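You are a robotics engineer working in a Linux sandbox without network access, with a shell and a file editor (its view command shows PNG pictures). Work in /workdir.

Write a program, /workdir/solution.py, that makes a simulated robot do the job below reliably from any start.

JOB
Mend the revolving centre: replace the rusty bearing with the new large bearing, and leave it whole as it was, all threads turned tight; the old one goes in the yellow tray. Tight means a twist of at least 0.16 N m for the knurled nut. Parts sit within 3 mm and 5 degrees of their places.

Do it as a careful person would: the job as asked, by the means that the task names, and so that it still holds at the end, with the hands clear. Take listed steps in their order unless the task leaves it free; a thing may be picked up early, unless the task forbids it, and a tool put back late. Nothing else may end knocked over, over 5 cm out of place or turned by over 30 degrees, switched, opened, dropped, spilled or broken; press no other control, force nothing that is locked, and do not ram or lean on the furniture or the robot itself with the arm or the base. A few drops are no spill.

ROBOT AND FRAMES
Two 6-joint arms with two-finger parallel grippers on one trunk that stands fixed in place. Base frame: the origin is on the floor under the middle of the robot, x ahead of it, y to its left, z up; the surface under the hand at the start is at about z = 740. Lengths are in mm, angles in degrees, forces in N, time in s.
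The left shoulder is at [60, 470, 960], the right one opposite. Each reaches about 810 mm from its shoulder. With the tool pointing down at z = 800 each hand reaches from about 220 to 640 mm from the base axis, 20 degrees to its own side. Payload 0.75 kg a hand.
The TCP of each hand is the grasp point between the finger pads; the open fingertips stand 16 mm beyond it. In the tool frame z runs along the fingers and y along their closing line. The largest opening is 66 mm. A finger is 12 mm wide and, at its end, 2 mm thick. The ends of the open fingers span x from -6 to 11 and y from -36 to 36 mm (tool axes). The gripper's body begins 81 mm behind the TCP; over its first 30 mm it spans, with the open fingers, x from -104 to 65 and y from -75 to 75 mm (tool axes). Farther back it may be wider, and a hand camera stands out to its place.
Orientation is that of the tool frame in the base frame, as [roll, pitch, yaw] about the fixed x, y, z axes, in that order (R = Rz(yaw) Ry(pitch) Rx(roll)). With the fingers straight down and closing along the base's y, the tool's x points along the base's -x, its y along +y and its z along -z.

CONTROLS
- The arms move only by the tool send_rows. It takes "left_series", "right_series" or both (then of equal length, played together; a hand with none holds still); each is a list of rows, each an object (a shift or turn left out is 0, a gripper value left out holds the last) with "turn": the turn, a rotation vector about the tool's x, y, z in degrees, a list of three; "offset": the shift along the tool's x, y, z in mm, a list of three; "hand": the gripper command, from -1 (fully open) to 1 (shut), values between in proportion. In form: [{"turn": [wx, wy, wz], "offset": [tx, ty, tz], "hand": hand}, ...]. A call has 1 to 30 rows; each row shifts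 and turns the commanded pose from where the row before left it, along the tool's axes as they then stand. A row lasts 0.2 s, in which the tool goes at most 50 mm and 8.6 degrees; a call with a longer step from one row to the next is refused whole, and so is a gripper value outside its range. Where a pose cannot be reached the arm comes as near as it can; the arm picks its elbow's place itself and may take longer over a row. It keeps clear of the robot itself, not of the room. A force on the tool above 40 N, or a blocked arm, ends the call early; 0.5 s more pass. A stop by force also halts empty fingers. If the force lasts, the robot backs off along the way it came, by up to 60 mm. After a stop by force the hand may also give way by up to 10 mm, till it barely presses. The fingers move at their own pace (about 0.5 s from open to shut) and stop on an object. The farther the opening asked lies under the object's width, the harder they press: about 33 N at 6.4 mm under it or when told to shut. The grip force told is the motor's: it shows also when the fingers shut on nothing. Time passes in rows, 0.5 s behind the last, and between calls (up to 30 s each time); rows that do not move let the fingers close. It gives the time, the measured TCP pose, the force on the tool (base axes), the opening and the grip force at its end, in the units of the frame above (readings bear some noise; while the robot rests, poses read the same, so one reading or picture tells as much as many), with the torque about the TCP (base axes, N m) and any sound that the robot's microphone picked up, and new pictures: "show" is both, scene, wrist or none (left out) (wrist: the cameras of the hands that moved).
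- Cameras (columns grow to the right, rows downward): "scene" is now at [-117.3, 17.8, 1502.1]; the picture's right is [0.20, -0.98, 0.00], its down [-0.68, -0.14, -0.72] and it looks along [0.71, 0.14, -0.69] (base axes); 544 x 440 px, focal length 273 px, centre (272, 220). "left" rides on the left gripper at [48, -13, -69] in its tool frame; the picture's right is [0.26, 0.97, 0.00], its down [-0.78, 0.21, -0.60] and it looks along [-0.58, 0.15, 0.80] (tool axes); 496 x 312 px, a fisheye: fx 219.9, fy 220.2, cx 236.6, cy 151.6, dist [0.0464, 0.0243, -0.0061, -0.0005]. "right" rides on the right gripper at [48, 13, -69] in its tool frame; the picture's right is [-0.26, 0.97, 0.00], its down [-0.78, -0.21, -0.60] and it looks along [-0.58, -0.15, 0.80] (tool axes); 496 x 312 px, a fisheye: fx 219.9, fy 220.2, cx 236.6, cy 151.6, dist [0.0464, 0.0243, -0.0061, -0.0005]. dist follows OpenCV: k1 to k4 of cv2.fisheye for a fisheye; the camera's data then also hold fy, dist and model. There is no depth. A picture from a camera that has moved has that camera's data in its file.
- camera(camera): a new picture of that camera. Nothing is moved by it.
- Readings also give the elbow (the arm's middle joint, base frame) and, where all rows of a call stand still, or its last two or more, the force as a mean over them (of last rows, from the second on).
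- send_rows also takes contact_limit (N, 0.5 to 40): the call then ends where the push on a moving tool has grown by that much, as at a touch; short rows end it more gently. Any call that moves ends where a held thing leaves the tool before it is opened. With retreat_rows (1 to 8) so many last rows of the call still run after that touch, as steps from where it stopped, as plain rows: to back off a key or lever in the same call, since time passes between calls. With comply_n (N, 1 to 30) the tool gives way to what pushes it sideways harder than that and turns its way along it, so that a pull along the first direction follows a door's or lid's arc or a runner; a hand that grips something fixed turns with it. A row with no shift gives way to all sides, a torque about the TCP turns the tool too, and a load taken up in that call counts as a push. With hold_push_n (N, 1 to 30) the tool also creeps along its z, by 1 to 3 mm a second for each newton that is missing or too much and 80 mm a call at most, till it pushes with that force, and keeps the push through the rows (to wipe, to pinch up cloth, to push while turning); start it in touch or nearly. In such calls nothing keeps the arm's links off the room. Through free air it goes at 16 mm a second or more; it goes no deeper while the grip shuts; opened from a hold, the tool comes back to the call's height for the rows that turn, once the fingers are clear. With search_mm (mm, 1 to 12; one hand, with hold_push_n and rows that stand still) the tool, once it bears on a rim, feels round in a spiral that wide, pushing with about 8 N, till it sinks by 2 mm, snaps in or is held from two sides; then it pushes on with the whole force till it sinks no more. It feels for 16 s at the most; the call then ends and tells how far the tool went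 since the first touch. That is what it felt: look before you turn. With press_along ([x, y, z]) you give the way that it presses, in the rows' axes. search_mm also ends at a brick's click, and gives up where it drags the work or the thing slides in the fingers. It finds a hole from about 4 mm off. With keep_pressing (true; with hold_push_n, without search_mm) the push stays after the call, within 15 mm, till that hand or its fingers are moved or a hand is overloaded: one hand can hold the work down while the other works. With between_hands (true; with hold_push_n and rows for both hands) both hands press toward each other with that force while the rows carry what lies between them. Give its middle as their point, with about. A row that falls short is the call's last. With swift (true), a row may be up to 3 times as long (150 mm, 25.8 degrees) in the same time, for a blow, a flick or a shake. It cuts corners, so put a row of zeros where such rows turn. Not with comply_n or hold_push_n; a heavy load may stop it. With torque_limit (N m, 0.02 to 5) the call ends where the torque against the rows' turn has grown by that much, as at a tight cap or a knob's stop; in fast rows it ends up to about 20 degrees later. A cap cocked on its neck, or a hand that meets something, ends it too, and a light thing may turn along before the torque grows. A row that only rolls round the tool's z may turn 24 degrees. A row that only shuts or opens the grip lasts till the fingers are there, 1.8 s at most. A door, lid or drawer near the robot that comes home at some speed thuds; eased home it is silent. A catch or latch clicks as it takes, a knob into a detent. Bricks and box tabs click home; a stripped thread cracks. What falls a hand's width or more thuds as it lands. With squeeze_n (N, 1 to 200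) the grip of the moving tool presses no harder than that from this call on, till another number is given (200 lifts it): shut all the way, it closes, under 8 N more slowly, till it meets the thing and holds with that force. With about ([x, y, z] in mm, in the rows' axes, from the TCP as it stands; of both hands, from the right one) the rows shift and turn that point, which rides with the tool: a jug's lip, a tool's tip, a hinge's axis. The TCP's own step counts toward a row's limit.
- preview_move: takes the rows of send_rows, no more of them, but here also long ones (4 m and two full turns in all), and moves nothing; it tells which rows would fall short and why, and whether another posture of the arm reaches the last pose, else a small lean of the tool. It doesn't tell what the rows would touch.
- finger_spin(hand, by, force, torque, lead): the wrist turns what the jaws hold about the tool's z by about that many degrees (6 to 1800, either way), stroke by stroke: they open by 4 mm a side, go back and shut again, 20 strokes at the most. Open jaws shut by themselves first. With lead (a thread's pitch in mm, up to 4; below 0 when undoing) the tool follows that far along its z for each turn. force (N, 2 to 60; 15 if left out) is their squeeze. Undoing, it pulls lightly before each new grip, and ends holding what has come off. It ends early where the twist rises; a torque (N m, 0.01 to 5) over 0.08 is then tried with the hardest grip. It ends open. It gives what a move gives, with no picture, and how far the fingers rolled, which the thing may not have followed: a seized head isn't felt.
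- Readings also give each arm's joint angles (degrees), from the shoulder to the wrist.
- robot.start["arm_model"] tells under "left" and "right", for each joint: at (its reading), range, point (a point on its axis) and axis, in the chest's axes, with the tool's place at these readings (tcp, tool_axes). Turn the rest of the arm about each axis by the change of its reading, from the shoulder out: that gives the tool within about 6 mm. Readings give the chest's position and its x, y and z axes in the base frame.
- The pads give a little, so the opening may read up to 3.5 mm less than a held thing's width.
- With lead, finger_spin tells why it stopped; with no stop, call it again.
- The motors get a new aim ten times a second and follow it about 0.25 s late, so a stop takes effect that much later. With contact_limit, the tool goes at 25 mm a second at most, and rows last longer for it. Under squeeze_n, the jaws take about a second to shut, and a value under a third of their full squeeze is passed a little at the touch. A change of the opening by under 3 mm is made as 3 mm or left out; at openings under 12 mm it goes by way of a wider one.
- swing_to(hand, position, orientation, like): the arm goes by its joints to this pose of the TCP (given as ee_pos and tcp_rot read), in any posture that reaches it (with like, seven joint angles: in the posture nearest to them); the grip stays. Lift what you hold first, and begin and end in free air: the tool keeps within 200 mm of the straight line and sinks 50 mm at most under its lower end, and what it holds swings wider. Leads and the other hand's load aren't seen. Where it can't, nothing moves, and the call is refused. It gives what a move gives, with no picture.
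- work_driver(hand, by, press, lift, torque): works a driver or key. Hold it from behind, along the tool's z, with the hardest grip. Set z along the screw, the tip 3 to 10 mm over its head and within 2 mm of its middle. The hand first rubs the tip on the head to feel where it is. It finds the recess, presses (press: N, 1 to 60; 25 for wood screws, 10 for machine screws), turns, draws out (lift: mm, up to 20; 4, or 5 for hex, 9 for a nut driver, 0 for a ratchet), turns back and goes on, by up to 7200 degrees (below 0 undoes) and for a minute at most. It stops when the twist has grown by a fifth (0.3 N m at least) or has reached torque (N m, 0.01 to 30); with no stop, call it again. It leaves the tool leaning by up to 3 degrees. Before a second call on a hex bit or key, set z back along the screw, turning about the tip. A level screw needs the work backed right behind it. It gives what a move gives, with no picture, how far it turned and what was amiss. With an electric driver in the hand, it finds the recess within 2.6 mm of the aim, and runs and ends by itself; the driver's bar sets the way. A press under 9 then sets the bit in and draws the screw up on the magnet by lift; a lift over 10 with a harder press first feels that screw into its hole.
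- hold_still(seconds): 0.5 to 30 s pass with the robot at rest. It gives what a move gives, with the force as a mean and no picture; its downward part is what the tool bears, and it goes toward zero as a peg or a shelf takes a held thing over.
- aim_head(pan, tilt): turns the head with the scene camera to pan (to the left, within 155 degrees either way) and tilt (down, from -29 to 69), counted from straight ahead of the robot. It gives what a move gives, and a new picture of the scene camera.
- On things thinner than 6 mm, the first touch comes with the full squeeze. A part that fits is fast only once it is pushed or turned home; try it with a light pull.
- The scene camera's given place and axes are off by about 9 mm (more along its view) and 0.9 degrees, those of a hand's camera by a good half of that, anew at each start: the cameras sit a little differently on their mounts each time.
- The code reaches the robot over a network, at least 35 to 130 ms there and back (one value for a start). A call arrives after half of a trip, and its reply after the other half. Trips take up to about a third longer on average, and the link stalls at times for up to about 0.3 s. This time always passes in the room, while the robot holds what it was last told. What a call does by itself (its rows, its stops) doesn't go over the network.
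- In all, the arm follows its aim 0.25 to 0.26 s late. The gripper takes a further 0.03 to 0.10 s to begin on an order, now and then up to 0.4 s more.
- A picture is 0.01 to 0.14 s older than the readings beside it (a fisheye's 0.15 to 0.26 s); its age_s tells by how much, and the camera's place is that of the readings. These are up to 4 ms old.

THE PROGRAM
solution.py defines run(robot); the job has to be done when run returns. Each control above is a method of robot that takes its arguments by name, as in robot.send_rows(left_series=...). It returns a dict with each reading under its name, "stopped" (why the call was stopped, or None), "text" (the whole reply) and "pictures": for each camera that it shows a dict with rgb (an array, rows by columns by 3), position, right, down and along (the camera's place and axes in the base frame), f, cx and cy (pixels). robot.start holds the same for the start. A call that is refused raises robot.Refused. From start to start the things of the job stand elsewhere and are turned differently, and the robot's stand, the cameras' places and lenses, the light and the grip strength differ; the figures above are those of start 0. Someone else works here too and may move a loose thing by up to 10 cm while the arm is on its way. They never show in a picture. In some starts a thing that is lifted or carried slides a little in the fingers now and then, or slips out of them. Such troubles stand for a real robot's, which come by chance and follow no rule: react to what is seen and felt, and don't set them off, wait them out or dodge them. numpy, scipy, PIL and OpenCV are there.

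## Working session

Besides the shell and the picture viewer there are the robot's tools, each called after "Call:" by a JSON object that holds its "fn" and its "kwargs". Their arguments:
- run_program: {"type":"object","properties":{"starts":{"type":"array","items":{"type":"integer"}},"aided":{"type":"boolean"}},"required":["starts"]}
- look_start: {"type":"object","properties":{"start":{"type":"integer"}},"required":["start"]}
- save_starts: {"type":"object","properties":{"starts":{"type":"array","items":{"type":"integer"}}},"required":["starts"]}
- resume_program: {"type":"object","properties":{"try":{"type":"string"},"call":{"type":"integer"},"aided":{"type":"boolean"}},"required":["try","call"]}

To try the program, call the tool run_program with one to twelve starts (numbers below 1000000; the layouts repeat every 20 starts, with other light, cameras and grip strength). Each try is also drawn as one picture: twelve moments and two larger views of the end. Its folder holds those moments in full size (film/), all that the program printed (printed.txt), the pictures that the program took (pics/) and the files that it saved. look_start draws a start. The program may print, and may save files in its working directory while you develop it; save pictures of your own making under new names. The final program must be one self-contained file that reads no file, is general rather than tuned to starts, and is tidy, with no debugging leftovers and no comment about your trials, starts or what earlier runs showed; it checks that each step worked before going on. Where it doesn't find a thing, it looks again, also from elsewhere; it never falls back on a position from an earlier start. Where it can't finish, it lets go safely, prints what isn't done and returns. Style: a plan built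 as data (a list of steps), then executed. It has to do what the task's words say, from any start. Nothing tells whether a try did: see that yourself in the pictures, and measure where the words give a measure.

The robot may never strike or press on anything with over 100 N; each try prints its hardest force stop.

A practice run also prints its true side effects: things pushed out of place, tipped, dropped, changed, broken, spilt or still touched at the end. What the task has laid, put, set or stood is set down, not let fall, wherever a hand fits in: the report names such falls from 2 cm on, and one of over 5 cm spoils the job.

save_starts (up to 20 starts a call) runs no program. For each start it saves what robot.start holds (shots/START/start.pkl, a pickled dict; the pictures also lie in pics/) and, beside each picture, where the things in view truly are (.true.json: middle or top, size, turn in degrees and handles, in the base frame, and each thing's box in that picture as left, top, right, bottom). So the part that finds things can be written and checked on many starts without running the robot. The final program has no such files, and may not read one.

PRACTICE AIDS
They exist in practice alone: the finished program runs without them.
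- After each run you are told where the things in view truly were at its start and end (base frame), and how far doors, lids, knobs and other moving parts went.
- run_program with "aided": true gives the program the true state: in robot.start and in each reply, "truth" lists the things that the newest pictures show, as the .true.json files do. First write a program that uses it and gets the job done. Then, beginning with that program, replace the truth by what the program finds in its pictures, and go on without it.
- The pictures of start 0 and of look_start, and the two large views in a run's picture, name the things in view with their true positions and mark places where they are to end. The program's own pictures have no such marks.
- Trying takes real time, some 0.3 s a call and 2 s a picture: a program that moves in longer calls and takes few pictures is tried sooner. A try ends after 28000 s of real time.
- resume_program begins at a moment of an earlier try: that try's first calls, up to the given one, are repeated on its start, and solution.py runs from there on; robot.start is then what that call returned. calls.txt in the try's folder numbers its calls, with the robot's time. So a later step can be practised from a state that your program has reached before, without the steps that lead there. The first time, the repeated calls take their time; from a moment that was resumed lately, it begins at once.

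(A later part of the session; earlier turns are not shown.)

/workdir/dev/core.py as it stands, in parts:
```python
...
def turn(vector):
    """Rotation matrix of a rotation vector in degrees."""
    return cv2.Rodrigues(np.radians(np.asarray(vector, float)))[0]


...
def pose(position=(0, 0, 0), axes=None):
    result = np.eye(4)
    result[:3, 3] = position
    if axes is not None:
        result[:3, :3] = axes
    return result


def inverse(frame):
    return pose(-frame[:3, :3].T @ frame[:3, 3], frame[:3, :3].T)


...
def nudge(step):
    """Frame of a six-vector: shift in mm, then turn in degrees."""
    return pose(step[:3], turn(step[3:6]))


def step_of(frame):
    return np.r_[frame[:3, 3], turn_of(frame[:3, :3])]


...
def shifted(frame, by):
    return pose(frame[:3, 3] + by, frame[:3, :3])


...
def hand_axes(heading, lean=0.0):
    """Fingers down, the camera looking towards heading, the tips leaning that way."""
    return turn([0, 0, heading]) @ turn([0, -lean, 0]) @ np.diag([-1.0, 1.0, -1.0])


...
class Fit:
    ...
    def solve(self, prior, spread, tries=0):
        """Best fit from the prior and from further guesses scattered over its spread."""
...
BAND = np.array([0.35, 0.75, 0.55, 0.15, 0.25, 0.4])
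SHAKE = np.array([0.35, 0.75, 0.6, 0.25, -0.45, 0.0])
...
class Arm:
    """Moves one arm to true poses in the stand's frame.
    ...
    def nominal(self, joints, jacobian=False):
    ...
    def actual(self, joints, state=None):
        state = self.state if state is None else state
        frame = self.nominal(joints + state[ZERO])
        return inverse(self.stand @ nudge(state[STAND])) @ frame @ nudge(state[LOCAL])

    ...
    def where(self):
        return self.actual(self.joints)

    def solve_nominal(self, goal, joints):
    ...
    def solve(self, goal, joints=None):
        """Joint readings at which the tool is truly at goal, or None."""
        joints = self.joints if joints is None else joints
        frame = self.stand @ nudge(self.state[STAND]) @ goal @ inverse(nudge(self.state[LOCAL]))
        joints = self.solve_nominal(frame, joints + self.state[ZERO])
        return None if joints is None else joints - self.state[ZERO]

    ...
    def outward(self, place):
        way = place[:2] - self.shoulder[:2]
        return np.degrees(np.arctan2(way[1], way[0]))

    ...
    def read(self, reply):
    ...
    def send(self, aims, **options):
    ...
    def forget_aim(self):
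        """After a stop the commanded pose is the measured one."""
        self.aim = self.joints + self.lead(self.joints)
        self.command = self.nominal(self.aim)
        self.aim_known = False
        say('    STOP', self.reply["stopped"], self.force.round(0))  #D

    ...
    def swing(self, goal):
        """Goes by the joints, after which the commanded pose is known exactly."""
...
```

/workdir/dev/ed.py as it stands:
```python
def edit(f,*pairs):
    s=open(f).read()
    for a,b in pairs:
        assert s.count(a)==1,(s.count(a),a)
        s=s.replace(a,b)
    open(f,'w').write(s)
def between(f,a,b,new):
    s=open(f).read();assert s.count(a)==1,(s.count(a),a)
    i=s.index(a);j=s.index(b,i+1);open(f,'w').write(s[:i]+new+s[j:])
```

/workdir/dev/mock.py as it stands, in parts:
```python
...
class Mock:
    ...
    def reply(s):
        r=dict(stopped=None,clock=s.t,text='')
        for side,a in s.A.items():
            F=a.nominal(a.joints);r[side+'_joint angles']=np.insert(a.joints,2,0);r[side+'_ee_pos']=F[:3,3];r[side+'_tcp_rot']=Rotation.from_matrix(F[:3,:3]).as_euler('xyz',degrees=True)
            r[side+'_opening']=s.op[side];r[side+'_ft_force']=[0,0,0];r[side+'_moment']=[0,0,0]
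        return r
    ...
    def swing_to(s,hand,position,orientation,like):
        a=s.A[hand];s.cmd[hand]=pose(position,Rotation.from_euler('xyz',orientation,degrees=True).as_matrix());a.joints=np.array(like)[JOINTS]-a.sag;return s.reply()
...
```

View /workdir/pics/p.png

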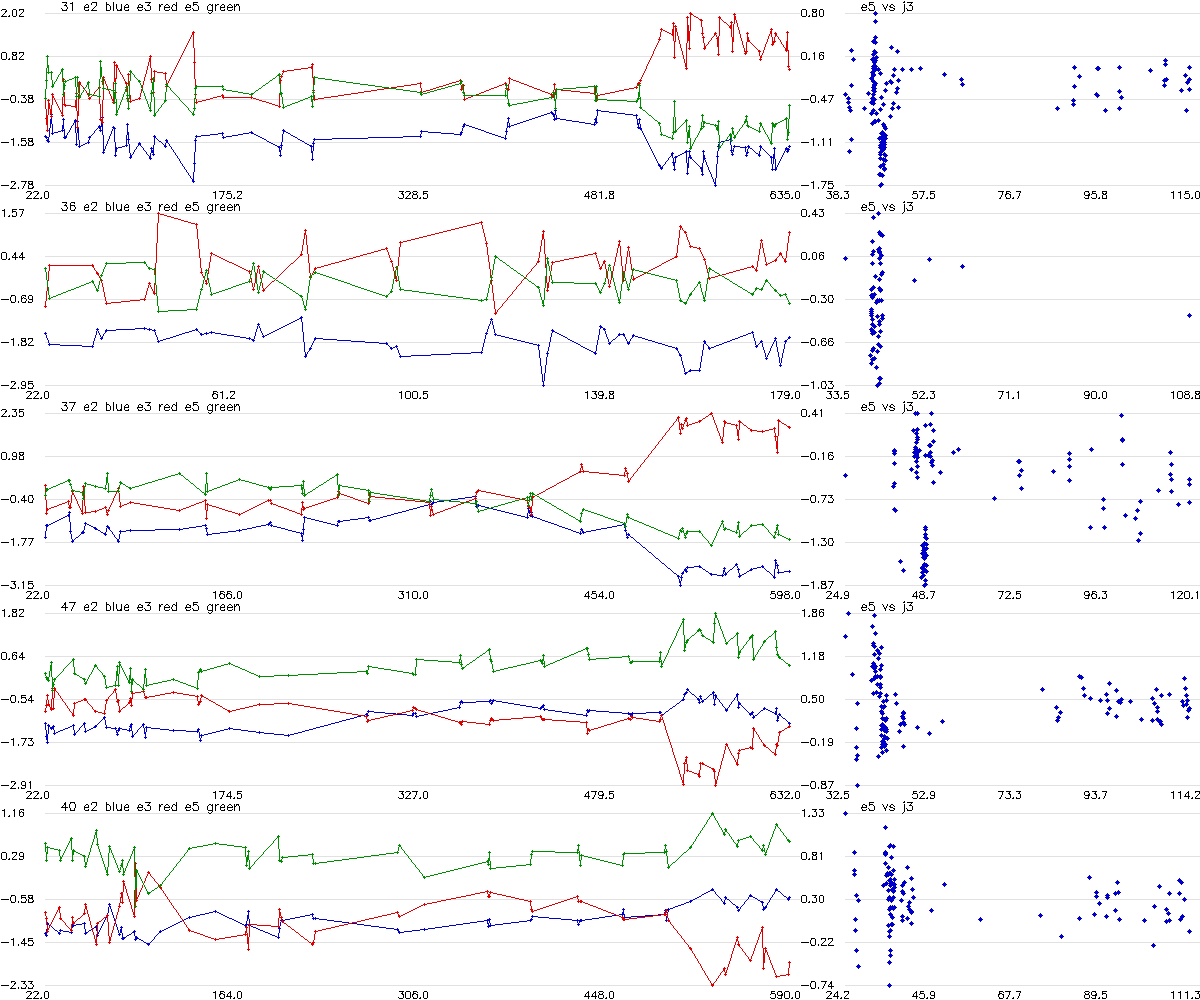

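```bash
cd /workdir; cat > dev/exp8.py <<'E'

import pickle
np.set_printoptions(precision=2,suppress=True,linewidth=170)
FITS=[]
_log=open('log.txt','w')
def say(*a): print(*a,file=_log,flush=True)
def run(robot):
    stand=pose([0,0,740])
    A=Arm(robot,'left',stand);B=Arm(robot,'right',stand)
    B.swing(pose([250,-400,300],hand_axes(0)))
    q0=np.array([50,50,38,0,90,0.]);G=A.actual(q0);say(G)
    def reset():
        A.swing(shifted(G,[0,0,30]));A.swing(G);say('swing',A.aim-A.joints);return A.aim.copy()
    def rep(name): say(name,A.aim-A.joints,(A.nominal(A.aim)[:3,3]-A.nominal(A.joints)[:3,3]).round(1),A.reply['clock'])
    aim=reset();say(A.reply['text'])
    for rows in ([{'offset':[-200,0,0]}],[{'offset':[0,0,1]}]):
        say(robot.preview_move(left_series=rows)['text'])
    for i in range(10):
        A.send([aim+2.2*SHAKE*(1-row/12)*np.cos(np.pi/2*row) for row in range(13)]);rep('dither')
    say(A.reply['text'])
    say(robot.preview_move(left_series=[{'offset':[-200,0,0]}])['text'])
    aim=reset()
    def tdither(vec,key='offset'):
        w=[(1-row/12)*np.cos(np.pi/2*row) for row in range(13)];w=np.round(np.array(w)*12)/12
        return [{key:(np.array(vec)*d).tolist()} for d in np.diff(np.r_[0,w])]
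    for i in range(8):
        A.rows(tdither([0,6,12]));rep('zy')
    aim=reset()
    for i in range(8):
        A.rows(tdither([6,6,12]));rep('xzy')
    aim=reset()
    for i in range(6):
        A.rows(tdither([0,2.4,0],'turn'));rep('pitch')
    aim=reset()
    for s in (1,-1):
      for i in range(6):
        A.rows([{'offset':[s*0.04,0,0]}]*25);rep('tiny x')
    aim=reset()
    for s in (1,-1):
      for i in range(8):
        A.rows([{'offset':[s*1.0,0,0]}]);rep('1mm x')
    aim=reset()
    for s in (1,-1):
      for i in range(3):
        A.rows([{'turn':[0,s*0.04,0]}]*25);rep('tiny pitch')
E
cat dev/core.py dev/exp8.py > solution.py
```

```text
(no output)
```

Call:
{"fn": "run_program", "kwargs": {"starts": [36], "aided": true}}

```text
start 36: the program ran to its end; ended at 229 s after 84 calls; force stops 0; side effects: none; picture: runs/018_start36/film.png
truly, at the start (base frame, mm): large bearing middle [425.0, 185.0, 745.0], turned 48.0 degrees; cone head middle [530.0, 140.0, 829.0], turned -90.0 degrees; knurled nut middle [530.0, 140.0, 871.0], turned -90.0 degrees; scrap tray top [628.0, -110.0, 744.0], turned -99.0 degrees; yellow tray middle [628.0, -110.0, 752.0], turned -99.0 degrees
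truly, at the end (base frame, mm): large bearing middle [425.0, 185.0, 745.0], turned 48.0 degrees; cone head middle [530.0, 140.0, 829.0], turned -90.0 degrees; knurled nut middle [530.0, 140.0, 871.0], turned -90.0 degrees; scrap tray top [628.0, -110.0, 744.0], turned -99.0 degrees; yellow tray middle [628.0, -110.0, 752.0], turned -99.0 degrees; leaflet middle [791.0, 209.0, 873.0], turned -70.0 degrees
```

```bash
cd /workdir; cat runs/018_start36/log.txt | cut -c1-600
```

```text
[[ -0.64   0.77   0.02 429.61]
 [  0.76   0.64  -0.03  29.53]
 [ -0.04  -0.    -1.   178.01]
 [  0.     0.     0.     1.  ]]
swing [ 0.09 -2.65  0.52 -0.05 -0.67 -0.09]
clock: 4.5
left_ee_pos: [430.2, 30.3, 908.9]
left_tcp_rot: [-180.0, 0.8, 130.2]
left_ft_force: [6.3, -6.9, -0.3]
left_moment: [0.06, 0.01, 0.01]
left_opening: 66.1
left_grip_force: 0.1
left_joint angles: [49.9, 51.6, 0.0, 36.7, 0.0, 91.0, 0.1]
left_elbow: [235.1, 262.0, 1100.1]
right_ee_pos: [250.2, -399.0, 1044.9]
right_tcp_rot: [179.9, 0.7, 179.9]
right_ft_force: [1.5, 1.6, 1.4]
right_moment: [0.0, 0.04, 0.0]
right_opening: 66.1
right_grip_force: 0.1
right_joint angles: [20.6, -30.2, 0.0, 121.0, -0.1, 88.5, 20.6]
right_elbow: [-32.9, -505.0, 1248.9]
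chest position: [-0.0, 0.0, 959.9]
chest axes: [[1.0, 0.0, 0.0], [0.0, 1.0, 0.0], [0.0, 0.0, 1.0]]
head pan, tilt: [14.9, 36.3]
left hand would fall short: row 1 (row 1: the arm is stretched; short by 184.0 mm and 0.0 degrees; no clear posture reaches the last pose from here)
every row is in reach
dither [-0.07 -0.74 -1.89 -0.04  0.71 -0.  ] [ 3.4 -2.6 17.4] 7.8
dither [ 0.09 -1.35 -0.8  -0.06  0.21  0.09] [ 1.2 -2.5 17.8] 10.9
dither [-0.01 -0.94 -1.11  0.05 -0.12  0.01] [ 2.9 -3.5 15.5] 14.1
dither [ 0.01 -1.13 -0.9   0.06  0.48  0.01] [ 1.  -1.7 16.2] 17.2
dither [-0.01 -1.41 -0.76  0.04  0.11  0.09] [ 1.9 -2.3 18.3] 20.4
dither [-0.11 -1.24  0.11  0.04 -0.69  0.09] [ 2.5 -1.5 11.9] 23.5
dither [ 0.12 -0.65 -1.11 -0.05  0.28  0.09] [ 1.1 -3.  12.5] 26.7
dither [ 0.13 -1.37 -1.3  -0.04  0.41  0.1 ] [ 1.5 -3.6 20.6] 29.9
dither [ 0.11 -1.42 -1.18 -0.04  0.51  0.01] [ 1.2 -2.9 20.6] 33.0
dither [ 0.12 -1.06 -1.14 -0.05  0.67  0.09] [ 0.5 -2.2 16.7] 36.2
clock: 36.2
left_ee_pos: [430.5, 30.3, 916.1]
left_tcp_rot: [180.0, 2.1, 130.1]
left_ft_force: [2.9, -4.3, 0.3]
left_moment: [0.08, 0.03, -0.01]
left_opening: 66.1
left_grip_force: 0.1
left_joint angles: [49.9, 50.0, 0.0, 38.3, 0.0, 89.6, -0.1]
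left_elbow: [233.0, 265.2, 1107.0]
right_ee_pos: [249.3, -400.0, 1044.2]
right_tcp_rot: [179.9, 0.7, 179.9]
right_ft_force: [0.4, 0.9, -0.7]
right_moment: [0.01, 0.01, 0.02]
right_opening: 66.1
right_grip_force: 0.1
right_joint angles: [20.4, -30.4, 0.0, 121.3, -0.1, 88.4, 20.5]
right_elbow: [-34.2, -504.9, 1249.0]
left joints allow a turn about the tool's z of: [170.0, -170.0]
chest position: [-0.0, 0.0, 959.9]
chest axes: [[1.0, 0.0, 0.0], [0.0, 1.0, 0.0], [0.0, 0.0, 1.0]]
head pan, tilt: [14.9, 36.3]
left hand would fall short: row 1 (row 1: the arm is stretched; short by 184.0 mm and 0.0 degrees; no clear posture reaches the last pose from here)
swing [ 0.1  -2.51  0.31 -0.05 -0.41  0.09]
zy [ 0.03 -2.16 -0.43 -0.04 -0.03 -0.08] [ 1.8 -2.4 24. ] 41.2
zy [ 0.09 -1.93 -0.2  -0.05 -0.41  0.01] [ 1.6 -3.  20.5] 44.4
zy [ 0.01 -1.93  0.19 -0.04 -0.33  0.01] [ 1.1 -1.3 18.4] 47.5
zy [-0.08 -1.68 -0.8  -0.04 -0.18 -0.09] [ 3.5 -2.7 21.2] 50.7
zy [ 0.04 -1.62 -0.09 -0.04 -0.5  -0.  ] [ 1.8 -2.5 16.9] 53.8
zy [ 0.04 -1.62  0.48 -0.03 -0.54  0.02] [ 0.6 -1.2 13.8] 57.0
zy [ 0.08 -1.65 -0.41 -0.05 -0.22  0.01] [ 1.5 -2.8 18.8] 60.1
zy [ 0.14 -1.65 -0.41 -0.04 -0.22  0.1 ] [ 1.  -3.2 18.8] 63.3
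swing [ 0.15 -2.51  0.29 -0.04 -0.45  0.1 ]
xzy [ 0.16 -1.76 -0.12 -0.03 -0.12  0.1 ] [ 0.1 -2.4 18.4] 68.3
xzy [ 0.03 -1.57 -0.28 -0.04 -0.26 -0.  ] [ 1.6 -2.3 17.4] 71.4
xzy [-0.1  -1.62 -0.29 -0.05 -0.31 -0.19] [ 2.8 -1.6 17.9] 74.6
xzy [-0.07 -1.26 -0.02 -0.04 -0.21 -0.1 ] [ 1.6 -0.6 12.8] 77.7
xzy [-0.16 -2.14 -0.12 -0.03 -0.14 -0.18] [ 2.8 -0.6 22.2] 80.9
xzy [ 0.03 -1.56  0.2  -0.04 -0.6  -0.  ] [ 1.4 -1.9 14.7] 84.0
xzy [-0.07 -1.89 -0.18 -0.04 -0.52 -0.08] [ 2.9 -2.2 20. ] 87.2
xzy [-0.07 -1.65 -0.3  -0.04 -0.4  -0.1 ] [ 2.9 -2.  18.2] 90.4
swing [-0.07 -2.38  0.09 -0.04 -0.4  -0.1 ]
pitch [-0.09 -1.69 -0.94  0.05  0.57 -0.11] [ 2.  -1.2 22. ] 95.4
pitch [-0.08 -1.67 -0.8  -0.04  0.41 -0.11] [ 2.2 -1.1 21. ] 98.5
pitch [-0.07 -1.24 -0.99 -0.04  0.4  -0.1 ] [ 2.3 -1.4 17.8] 101.7
pitch [-0.08 -1.54 -0.82  0.05  0.47 -0.11] [ 1.8 -1.1 19.9] 104.8
pitch [-0.05 -1.64 -0.81 -0.04  0.38 -0.1 ] [ 2.  -1.4 20.9] 108.0
pitch [-0.06 -1.05 -0.89  0.06  0.42 -0.1 ] [ 1.6 -1.3 15.3] 111.2
swing [-0.05 -2.03 -0.69  0.06  0.3  -0.1 ]
tiny x [-0.04 -1.75 -0.98  0.04  0.42 -0.1 ] [ 2.1 -2.  22.7] 118.5
tiny x [-0.04 -1.64 -0.9   0.04  0.09 -0.1 ] [ 2.6 -2.6 21.3] 124.1
tiny x [-0.03 -1.57 -0.8   0.04  0.11 -0.1 ] [ 2.2 -2.4 20.1] 129.6
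tiny x [-0.04 -1.55 -0.69  0.04  0.1  -0.1 ] [ 2.  -2.  19.3] 135.2
tiny x [-0.04 -1.51 -0.61  0.04  0.06 -0.1 ] [ 1.9 -1.9 18.5] 140.8
tiny x [-0.03 -1.45 -0.58  0.04  0.02 -0.1 ] [ 1.9 -2.  17.7] 146.3
tiny x [-0.03 -1.45 -0.5   0.04 -0.   -0.1 ] [ 1.8 -1.8 17.2] 151.8
tiny x [-0.03 -1.44 -0.49  0.04  0.01 -0.1 ] [ 1.7 -1.8 17.1] 157.4
tiny x [-0.03 -1.4  -0.51  0.04  0.02 -0.02] [ 1.7 -1.7 16.8] 163.0
tiny x [-0.02 -1.38 -0.49  0.04  0.03 -0.01] [ 1.5 -1.8 16.5] 168.5
tiny x [-0.02 -1.36 -0.48  0.04  0.03 -0.01] [ 1.5 -1.7 16.3] 174.1
tiny x [-0.02 -1.35 -0.48  0.04  0.03 -0.01] [ 1.5 -1.7 16.1] 179.6
swing [-0.02 -2.46  0.17  0.04 -0.33 -0.01]
1mm x [-0.02 -1.97 -0.6   0.04  0.01 -0.01] [ 2.1 -2.4 23. ] 182.2
1mm x [-0.03 -1.25 -2.    0.04  0.7   0.  ] [ 3.3 -3.7 23.2] 183.0
1mm x [-0.03 -1.05 -2.31  0.04  0.78  0.  ] [ 3.7 -4.2 22.8] 183.7
1mm x [-0.04 -0.37 -3.69  0.04  1.53  0.  ] [ 4.8 -5.3 23.3] 184.5
1mm x [-0.04 -0.23 -3.89  0.04  1.6   0.  ] [ 5.  -5.6 23. ] 185.2
1mm x [-0.01  0.16 -4.51  0.05  1.87  0.01] [ 5.4 -6.5 22.4] 186.0
1mm x [-0.04  0.55 -5.39  0.04  2.31  0.  ] [ 6.4 -7.3 23.1] 186.7
1mm x [-0.04  0.85 -5.99  0.04  2.61  0.  ] [ 6.9 -7.9 23.3] 187.5
1mm x [-0.02  0.89 -6.09  0.05  2.49  0.01] [ 7.3 -8.6 23.5] 188.4
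1mm x [-0.01  0.92 -5.1   0.05  2.01  0.01] [ 6.  -7.2 17.9] 189.2
1mm x [-0.02  0.93 -4.63  0.04  1.86  0.01] [ 5.4 -6.3 15.3] 189.9
1mm x [-0.03  0.96 -4.32  0.04  1.67  0.  ] [ 5.1 -5.9 13.5] 190.7
1mm x [-0.04  0.43 -3.    0.04  1.01  0.  ] [ 4.  -4.4 11.7] 191.4
1mm x [-0.03  0.21 -2.44  0.04  0.67  0.01] [ 3.6 -4.1 10.9] 192.2
1mm x [-0.03 -0.35 -1.63  0.04  0.37  0.  ] [ 2.8 -3.  12.2] 193.0
1mm x [-0.04 -0.42 -1.41  0.04  0.28  0.  ] [ 2.6 -2.7 11.8] 193.8
swing [-0.03 -2.38  0.3   0.04 -0.38 -0.01]
tiny pitch [-0.02 -2.64  2.83 -0.06 -2.78 -0.01] [ 1.9 -1.5 11.7] 201.2
tiny pitch [-0.03 -3.82  5.02 -0.06 -4.9  -0.02] [ 2.9 -2.6 12.2] 206.7
tiny pitch [-0.02 -5.95  9.   -0.06 -7.3  -0.01] [ 1.6 -1.2 12.8] 212.3
tiny pitch [ 0.   -5.95  6.79 -0.05 -5.51 -0.01] [ 1.6 -1.6 24.3] 217.8
tiny pitch [-0.01 -4.31  3.72 -0.05 -3.19  0.01] [ 1.7 -1.6 23.9] 223.4
tiny pitch [-0.   -2.06 -0.6  -0.05  0.1   0.01] [ 2.1 -2.2 23.9] 228.9
```

```bash
cd /workdir; cat > dev/exp8.py <<'E'

import pickle
np.set_printoptions(precision=2,suppress=True,linewidth=170)
FITS=[]
_log=open('log.txt','w')
def say(*a): print(*a,file=_log,flush=True)
def run(robot):
    stand=pose([0,0,740])
    A=Arm(robot,'left',stand);B=Arm(robot,'right',stand)
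    B.swing(pose([250,-400,300],hand_axes(0)))
    q0=np.array([50,50,38,0,90,0.]);G=A.actual(q0)
    def reset():
        A.swing(G);return A.aim.copy()
    def do(name,rows):
        for r in rows: A.command=A.command@pose(r.get('offset',[0,0,0]),turn(r.get('turn',[0,0,0])))
        A.aim=A.solve_nominal(A.command,A.aim);A.rows(rows)
        if name: say(name,A.aim-A.joints,(A.nominal(A.aim)[:3,3]-A.nominal(A.joints)[:3,3]).round(1))
    def probe(name): do(name,[{'offset':[0,0,-10.]},{},{'offset':[0,0,10.]},{}])
    reset()
    for i in range(8): probe('z')
    for i in range(8): do('x',[{'offset':[10,0,0.]},{},{'offset':[-10,0,0.]},{}])
    for i in range(8): do('pitch',[{'turn':[0,2,0.]},{},{'turn':[0,-2,0.]},{}])
    for i in range(8): do('x30',[{'offset':[2,0,0.]},{'offset':[-2,0,0.]}]*13+[{'offset':[10,0,0.]},{},{'offset':[-10,0,0.]},{}])
    for s in (0.04,0.06,0.14,0.26,0.44):
        reset();probe('');probe('ref')
        do('',[{'offset':[0,s,0]}]*30);probe('y %.2f'%s)
    for s in (0.004,0.006,0.014,0.06):
        reset();probe('ref')
        for k in range(4): do('',[{'turn':[s,0,0]}]*30)
        probe('rx %.3f'%s)
E
cat dev/core.py dev/exp8.py > solution.py
```

```text
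(no output)
```

Call:
{"fn": "run_program", "kwargs": {"starts": [36], "aided": true}}

```text
start 36: the program ran to its end; ended at 265 s after 87 calls; force stops 0; side effects: none; picture: runs/019_start36/film.png
truly, at the start (base frame, mm): large bearing middle [425.0, 185.0, 745.0], turned 48.0 degrees; cone head middle [530.0, 140.0, 829.0], turned -90.0 degrees; knurled nut middle [530.0, 140.0, 871.0], turned -90.0 degrees; scrap tray top [628.0, -110.0, 744.0], turned -99.0 degrees; yellow tray middle [628.0, -110.0, 752.0], turned -99.0 degrees
truly, at the end (base frame, mm): large bearing middle [425.0, 185.0, 745.0], turned 48.0 degrees; cone head middle [530.0, 140.0, 829.0], turned -90.0 degrees; knurled nut middle [530.0, 140.0, 871.0], turned -90.0 degrees; scrap tray top [628.0, -110.0, 744.0], turned -99.0 degrees; yellow tray middle [628.0, -110.0, 752.0], turned -99.0 degrees; leaflet middle [791.0, 209.0, 873.0], turned -70.0 degrees
```

```bash
cd /workdir; cat runs/019_start36/log.txt | cut -c1-600
```

```text
z [ 0.1  -0.42 -1.1  -0.05  0.48 -0.19] [ 0.7 -2.1 10.1]
z [ 0.11 -0.45 -1.61 -0.05  0.69 -0.11] [ 1.2 -3.  13.1]
z [ 0.1  -0.46 -0.82 -0.05  0.18 -0.11] [ 0.9 -2.2  9. ]
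z [ 0.1  -0.46 -0.71 -0.05  0.2  -0.09] [ 0.5 -1.9  8.4]
z [ 0.08 -0.6  -0.63 -0.05  0.1  -0.09] [ 0.8 -1.9  9.4]
z [ 0.08 -0.66 -0.6  -0.05  0.1  -0.09] [ 0.8 -1.9  9.8]
z [ 0.07 -0.67 -0.71 -0.06  0.1  -0.1 ] [ 1.1 -2.1 10.5]
z [ 0.07 -0.68 -0.32 -0.06 -0.01 -0.1 ] [ 0.6 -1.4  8.6]
x [ 0.07 -0.67 -0.92 -0.06  0.08 -0.1 ] [ 1.6 -2.7 11.7]
x [ 0.05  0.14 -2.53 -0.04  0.88 -0.1 ] [ 3.  -4.1 12.1]
x [ 0.03 -0.08 -2.01 -0.04  0.51 -0.08] [ 2.9 -3.8 11.6]
x [ 0.05 -0.31 -1.8  -0.03  0.57 -0.08] [ 2.3 -3.3 12.7]
x [ 0.05 -0.3  -1.81 -0.03  0.56 -0.08] [ 2.3 -3.4 12.7]
x [ 0.03 -0.26 -1.51 -0.04  0.29 -0.08] [ 2.5 -3.2 10.7]
x [ 0.03 -0.08 -1.82 -0.04  0.39 -0.  ] [ 2.8 -3.6 10.6]
x [ 0.03 -0.71 -0.69 -0.04 -0.11 -0.  ] [ 1.8 -2.4 10.9]
pitch [ 0.03 -2.72  0.92  0.06 -0.81 -0.08] [ 0.7 -1.6 22.6]
pitch [ 0.03 -2.11 -0.47  0.06  0.2  -0.  ] [ 1.1 -2.  23.7]
pitch [ 0.03 -2.41  0.21 -0.04 -0.41 -0.  ] [ 1.4 -1.9 23.2]
pitch [ 0.05 -2.23 -0.29  0.16 -0.11 -0.  ] [ 1.  -2.8 24. ]
pitch [ 0.06 -2.05 -0.6   0.07  0.1   0.  ] [ 1.3 -2.8 23.8]
pitch [ 0.03 -2.67  0.68 -0.04 -0.71 -0.  ] [ 1.2 -1.7 23.3]
pitch [ 0.02 -2.42  0.2  -0.04 -0.22 -0.  ] [ 1.1 -1.4 23.3]
pitch [ 0.   -2.12 -0.38  0.05  0.1  -0.01] [ 1.3 -1.9 23.4]
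x30 [-0.01 -0.41 -1.79  0.05  0.59 -0.09] [ 2.5 -3.1 13.7]
x30 [-0.02 -0.84 -0.41  0.05 -0.32 -0.09] [ 1.9 -2.2 10.7]
x30 [-0.   -0.83 -0.6   0.05 -0.12 -0.09] [ 1.7 -2.3 11.6]
x30 [-0.01 -0.75 -0.8   0.05 -0.   -0.09] [ 1.9 -2.3 11.8]
x30 [-0.02 -0.38 -1.63  0.04  0.38 -0.01] [ 2.7 -3.1 12.5]
x30 [-0.03 -0.24 -1.9   0.04  0.49 -0.02] [ 3.  -3.4 12.5]
x30 [-0.03 -0.94 -0.39  0.04 -0.29 -0.01] [ 1.9 -2.1 11.6]
x30 [-0.03 -0.41 -1.22  0.04  0.05 -0.02] [ 2.7 -2.9 10.7]
ref [-0.02 -0.78 -0.42  0.04 -0.11 -0.01] [ 1.5 -1.6 10.1]
y 0.04 [-0.13 -0.82 -0.26  0.05 -0.18 -0.13] [ 2.1 -0.7  9.7]
ref [-0.02 -0.85 -0.01  0.04 -0.11 -0.01] [ 0.6 -0.6  8.6]
y 0.06 [-0.18 -1.09 -0.93  0.07  0.19 -0.17] [ 3.1 -1.3 16. ]
ref [ 0.   -1.02 -0.28  0.05 -0.09  0.01] [ 1.  -1.5 11.8]
y 0.14 [-0.36 -1.08 -0.19  0.07 -0.15 -0.32] [ 3.7  0.8 12. ]
ref [ 0.07 -1.06  0.19  0.04 -0.39  0.11] [ 0.2 -1.6  9.7]
y 0.26 [-0.16 -1.11 -0.93  0.1   0.12 -0.19] [ 3.1 -1.6 16.2]
ref [ 0.16 -1.07 -0.03  0.04 -0.32  0.1 ] [-0.2 -2.6 11. ]
y 0.44 [-0.43 -1.08 -0.23  0.13 -0.07 -0.44] [ 4.   1.3 12.2]
ref [ 0.18 -1.15 -0.42  0.04 -0.02  0.11] [-0.1 -2.9 13.8]
rx 0.004 [-0.19 -1.1   0.97  0.54 -0.71 -0.16] [ 0. -0.  6.]
ref [-0.02 -1.16 -0.12  0.04 -0.22  0.01] [ 1.2 -1.4 12.3]
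rx 0.006 [-0.05 -1.36  0.28 -0.31 -0.41  0.06] [ 2.1  0.  12.2]
ref [ 0.19 -1.34  1.1  -0.25 -0.9   0.31] [-0.5 -1.   7.7]
rx 0.014 [-0.38 -1.32  0.01  0.69 -0.39 -0.27] [ 2.5 -0.7 13.4]
ref [ 0.22 -1.3   0.52 -0.22 -0.61  0.31] [-0.3 -1.8 10.4]
rx 0.060 [-0.21 -1.04 -0.82  0.11  0.24 -0.1 ] [ 3.  -0.6 14.9]
```

```bash
cd /workdir
python3 - <<'E'
exec(open('dev/ed.py').read())
between('dev/core.py','    def send(self, aims','    def forget_aim','''    def row(self, step):
        """The row for a step, rounded as the robot rounds it, so that the commanded pose stays known."""
        step = np.r_[step[:3].round(1), step[3:].round(2)]
        self.command = self.command @ nudge(step)
        return {"offset": step[:3].tolist(), "turn": step[3:].tolist()}

    def send(self, aims, **options):
        series, reach = [], 3 if options.get("swift") else 1
        for aim in aims:
            origin = self.command
            move = step_of(inverse(origin) @ self.nominal(aim))
            parts = int(max(np.linalg.norm(move[:3]) / 48, np.linalg.norm(move[3:]) / 8.4) / reach) + 1
            series += [self.row(step_of(inverse(self.command) @ origin @ nudge(move * part / parts)))
                       for part in range(1, parts + 1)]
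            self.aim = aim
        for first in range(0, len(series), 30):
            if self.rows(series[first:first + 30], **options)["stopped"]:
                self.forget_aim()
                return False
        return True

''')
between('dev/core.py','        frame = self.nominal(aim)\n        self.read(self.robot.swing_to(','    def open_to','''        frame = self.nominal(aim)
        position, angles = frame[:3, 3].round(1), Rotation.from_matrix(frame[:3, :3]).as_euler("xyz", True).round(1)
        self.read(self.robot.swing_to(hand=self.side, position=position.tolist(), orientation=angles.tolist(),
                                      like=np.insert(aim, 2, 0).tolist()))
        self.command = pose(position, Rotation.from_euler("xyz", angles, True).as_matrix())
        self.aim, self.aim_known = aim, True

    def roll(self, angle, pace=24.0, **options):
        """Turns the last joint alone, clockwise as seen from behind the tool."""
        count = max(1, int(np.ceil(abs(angle) / pace)))
        reply = self.rows([self.row(np.array([0, 0, 0, 0, 0, angle / count])) for _ in range(count)], **options)
        self.aim = self.aim + [0, 0, 0, 0, 0, angle * self.roll_sign]
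        if reply["stopped"]:
            self.forget_aim()
        return reply

''')
E
cat > dev/exp9.py <<'E'

import pickle
np.set_printoptions(precision=2,suppress=True,linewidth=170)
FITS=[]
_log=open('log.txt','w')
def say(*a): print(*a,file=_log,flush=True)
def run(robot):
    stand=pose([0,0,740])
    A=Arm(robot,'left',stand);B=Arm(robot,'right',stand)
    B.swing(pose([250,-400,300],hand_axes(0)));rng=np.random.default_rng(1);out={}
    for q0 in ([62,58,25,0,95,0.],[62,48,42,0,90,0.],[62,15,95,0,70,0.]):
        q0=np.array(q0);G=A.actual(q0);say(G[:3,3]);A.swing(G);aim=q0+A.sag
        def runup(a1,a2):
            J=A.nominal(q0,True)[1][:3];v=np.array([a1,a2,0,0,0,0.]);v[2:5]=-np.linalg.solve(J[:,2:5],J@v);return v
        say(runup(1.3,-2.6))
        v=runup(1.3,-2.6);w=runup(1.8,-4)
        S={'dither':[aim+2.2*SHAKE*(1-row/12)*np.cos(np.pi/2*row) for row in range(13)],
           'one':[aim+v,aim+v,aim],
           'big':[aim+w,aim+w,aim],
           'two':[aim+w,aim+w,aim+w/2,aim],
           'four':[aim+w,aim+w,aim+w*.75,aim+w/2,aim+w/4,aim],
           'twice':[aim-v,aim-v,aim+v,aim+v,aim]}
        for name,aims in S.items():
            res=[]
            for i in range(8):
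                A.send([aim+rng.choice([-1,1],6)*BAND*2.2]*2)
                A.send(aims);a=aim-A.joints;p=A.where[:3,3]-G[:3,3]
                A.rows([{}]*3)
                res.append(np.r_[a,p,A.where[:3,3]-G[:3,3]])
            res=np.array(res);h=np.radians(A.outward(G[:3,3]));Rm=np.array([[np.cos(h),np.sin(h),0],[-np.sin(h),np.cos(h),0],[0,0,1]])
            say('j3 %d %-6s'%(q0[2],name),'e',res[:,:5].mean(0),'sd rad/tan/z',(res[:,6:9]@Rm.T).std(0),'later',(res[:,9:12]@Rm.T).std(0),'creep',((res[:,9:12]-res[:,6:9])@Rm.T).mean(0))
E
cat dev/core.py dev/exp9.py > solution.py; python3 -m pyflakes solution.py
```

```text
python3.13: No module named pyflakes
```

Call:
{"fn": "run_program", "kwargs": {"starts": [36,31,47,30], "aided": true}}

```text
start 36: the program ran to its end; ended at 565 s after 436 calls; force stops 0; side effects: none; picture: runs/020_start36/film.png
truly, at the start (base frame, mm): large bearing middle [425.0, 185.0, 745.0], turned 48.0 degrees; cone head middle [530.0, 140.0, 829.0], turned -90.0 degrees; knurled nut middle [530.0, 140.0, 871.0], turned -90.0 degrees; scrap tray top [628.0, -110.0, 744.0], turned -99.0 degrees; yellow tray middle [628.0, -110.0, 752.0], turned -99.0 degrees
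truly, at the end (base frame, mm): large bearing middle [425.0, 185.0, 745.0], turned 48.0 degrees; cone head middle [530.0, 140.0, 829.0], turned -90.0 degrees; knurled nut middle [530.0, 140.0, 871.0], turned -90.0 degrees; scrap tray top [628.0, -110.0, 744.0], turned -99.0 degrees

start 31: the program ran to its end; ended at 591 s after 436 calls; force stops 0; side effects: none; picture: runs/020_start31/film.png
truly, at the start (base frame, mm): large bearing middle [444.0, -50.0, 745.0], turned 169.0 degrees; cone head middle [430.0, 40.0, 829.0], turned -90.0 degrees; flanged collar middle [430.0, 40.0, 852.0], turned -90.0 degrees; knurled nut middle [430.0, 40.0, 871.0], turned -90.0 degrees; scrap tray top [554.0, -212.0, 744.0], turned -119.0 degrees; leaflet middle [645.0, 128.0, 873.0], turned -94.0 degrees
truly, at the end (base frame, mm): large bearing middle [444.0, -50.0, 745.0], turned 169.0 degrees; cone head middle [430.0, 40.0, 829.0], turned -90.0 degrees; flanged collar middle [430.0, 40.0, 852.0], turned -90.0 degrees; knurled nut middle [430.0, 40.0, 871.0], turned -90.0 degrees; scrap tray top [554.0, -212.0, 744.0], turned -119.0 degrees; leaflet middle [645.0, 128.0, 873.0], turned -94.0 degrees

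start 47: the program ran to its end; ended at 561 s after 436 calls; force stops 0; side effects: none; picture: runs/020_start47/film.png
truly, at the start (base frame, mm): large bearing middle [392.0, 118.0, 745.0], turned -49.0 degrees; cone head middle [480.0, 90.0, 829.0], turned -90.0 degrees; knurled nut middle [480.0, 90.0, 871.0], turned -90.0 degrees; scrap tray top [367.0, -184.0, 744.0], turned -119.0 degrees; yellow tray middle [367.0, -184.0, 752.0], turned -119.0 degrees; leaflet middle [675.0, 175.0, 873.0], turned -81.0 degrees
truly, at the end (base frame, mm): large bearing middle [392.0, 118.0, 745.0], turned -49.0 degrees; cone head middle [480.0, 90.0, 829.0], turned -90.0 degrees; knurled nut middle [480.0, 90.0, 871.0], turned -90.0 degrees; scrap tray top [367.0, -184.0, 744.0], turned -119.0 degrees; yellow tray middle [367.0, -184.0, 752.0], turned -119.0 degrees; leaflet middle [675.0, 175.0, 873.0], turned -81.0 degrees

start 30: the program ran to its end; ended at 593 s after 436 calls; force stops 0; side effects: none; picture: runs/020_start30/film.png
truly, at the start (base frame, mm): large bearing middle [400.0, 28.0, 745.0], turned -73.0 degrees; cone head middle [430.0, 140.0, 829.0], turned -90.0 degrees; flanged collar middle [430.0, 140.0, 852.0], turned -90.0 degrees; knurled nut middle [430.0, 140.0, 871.0], turned -90.0 degrees; scrap tray top [445.0, -140.0, 744.0], turned -68.0 degrees; yellow tray middle [445.0, -140.0, 752.0], turned -68.0 degrees; leaflet middle [643.0, 29.0, 873.0], turned -89.0 degrees
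truly, at the end (base frame, mm): large bearing middle [400.0, 28.0, 745.0], turned -73.0 degrees; cone head middle [430.0, 140.0, 829.0], turned -90.0 degrees; flanged collar middle [430.0, 140.0, 852.0], turned -90.0 degrees; knurled nut middle [430.0, 140.0, 871.0], turned -90.0 degrees; scrap tray top [445.0, -140.0, 744.0], turned -68.0 degrees; yellow tray middle [445.0, -140.0, 752.0], turned -68.0 degrees; leaflet middle [643.0, 29.0, 873.0], turned -89.0 degrees
```

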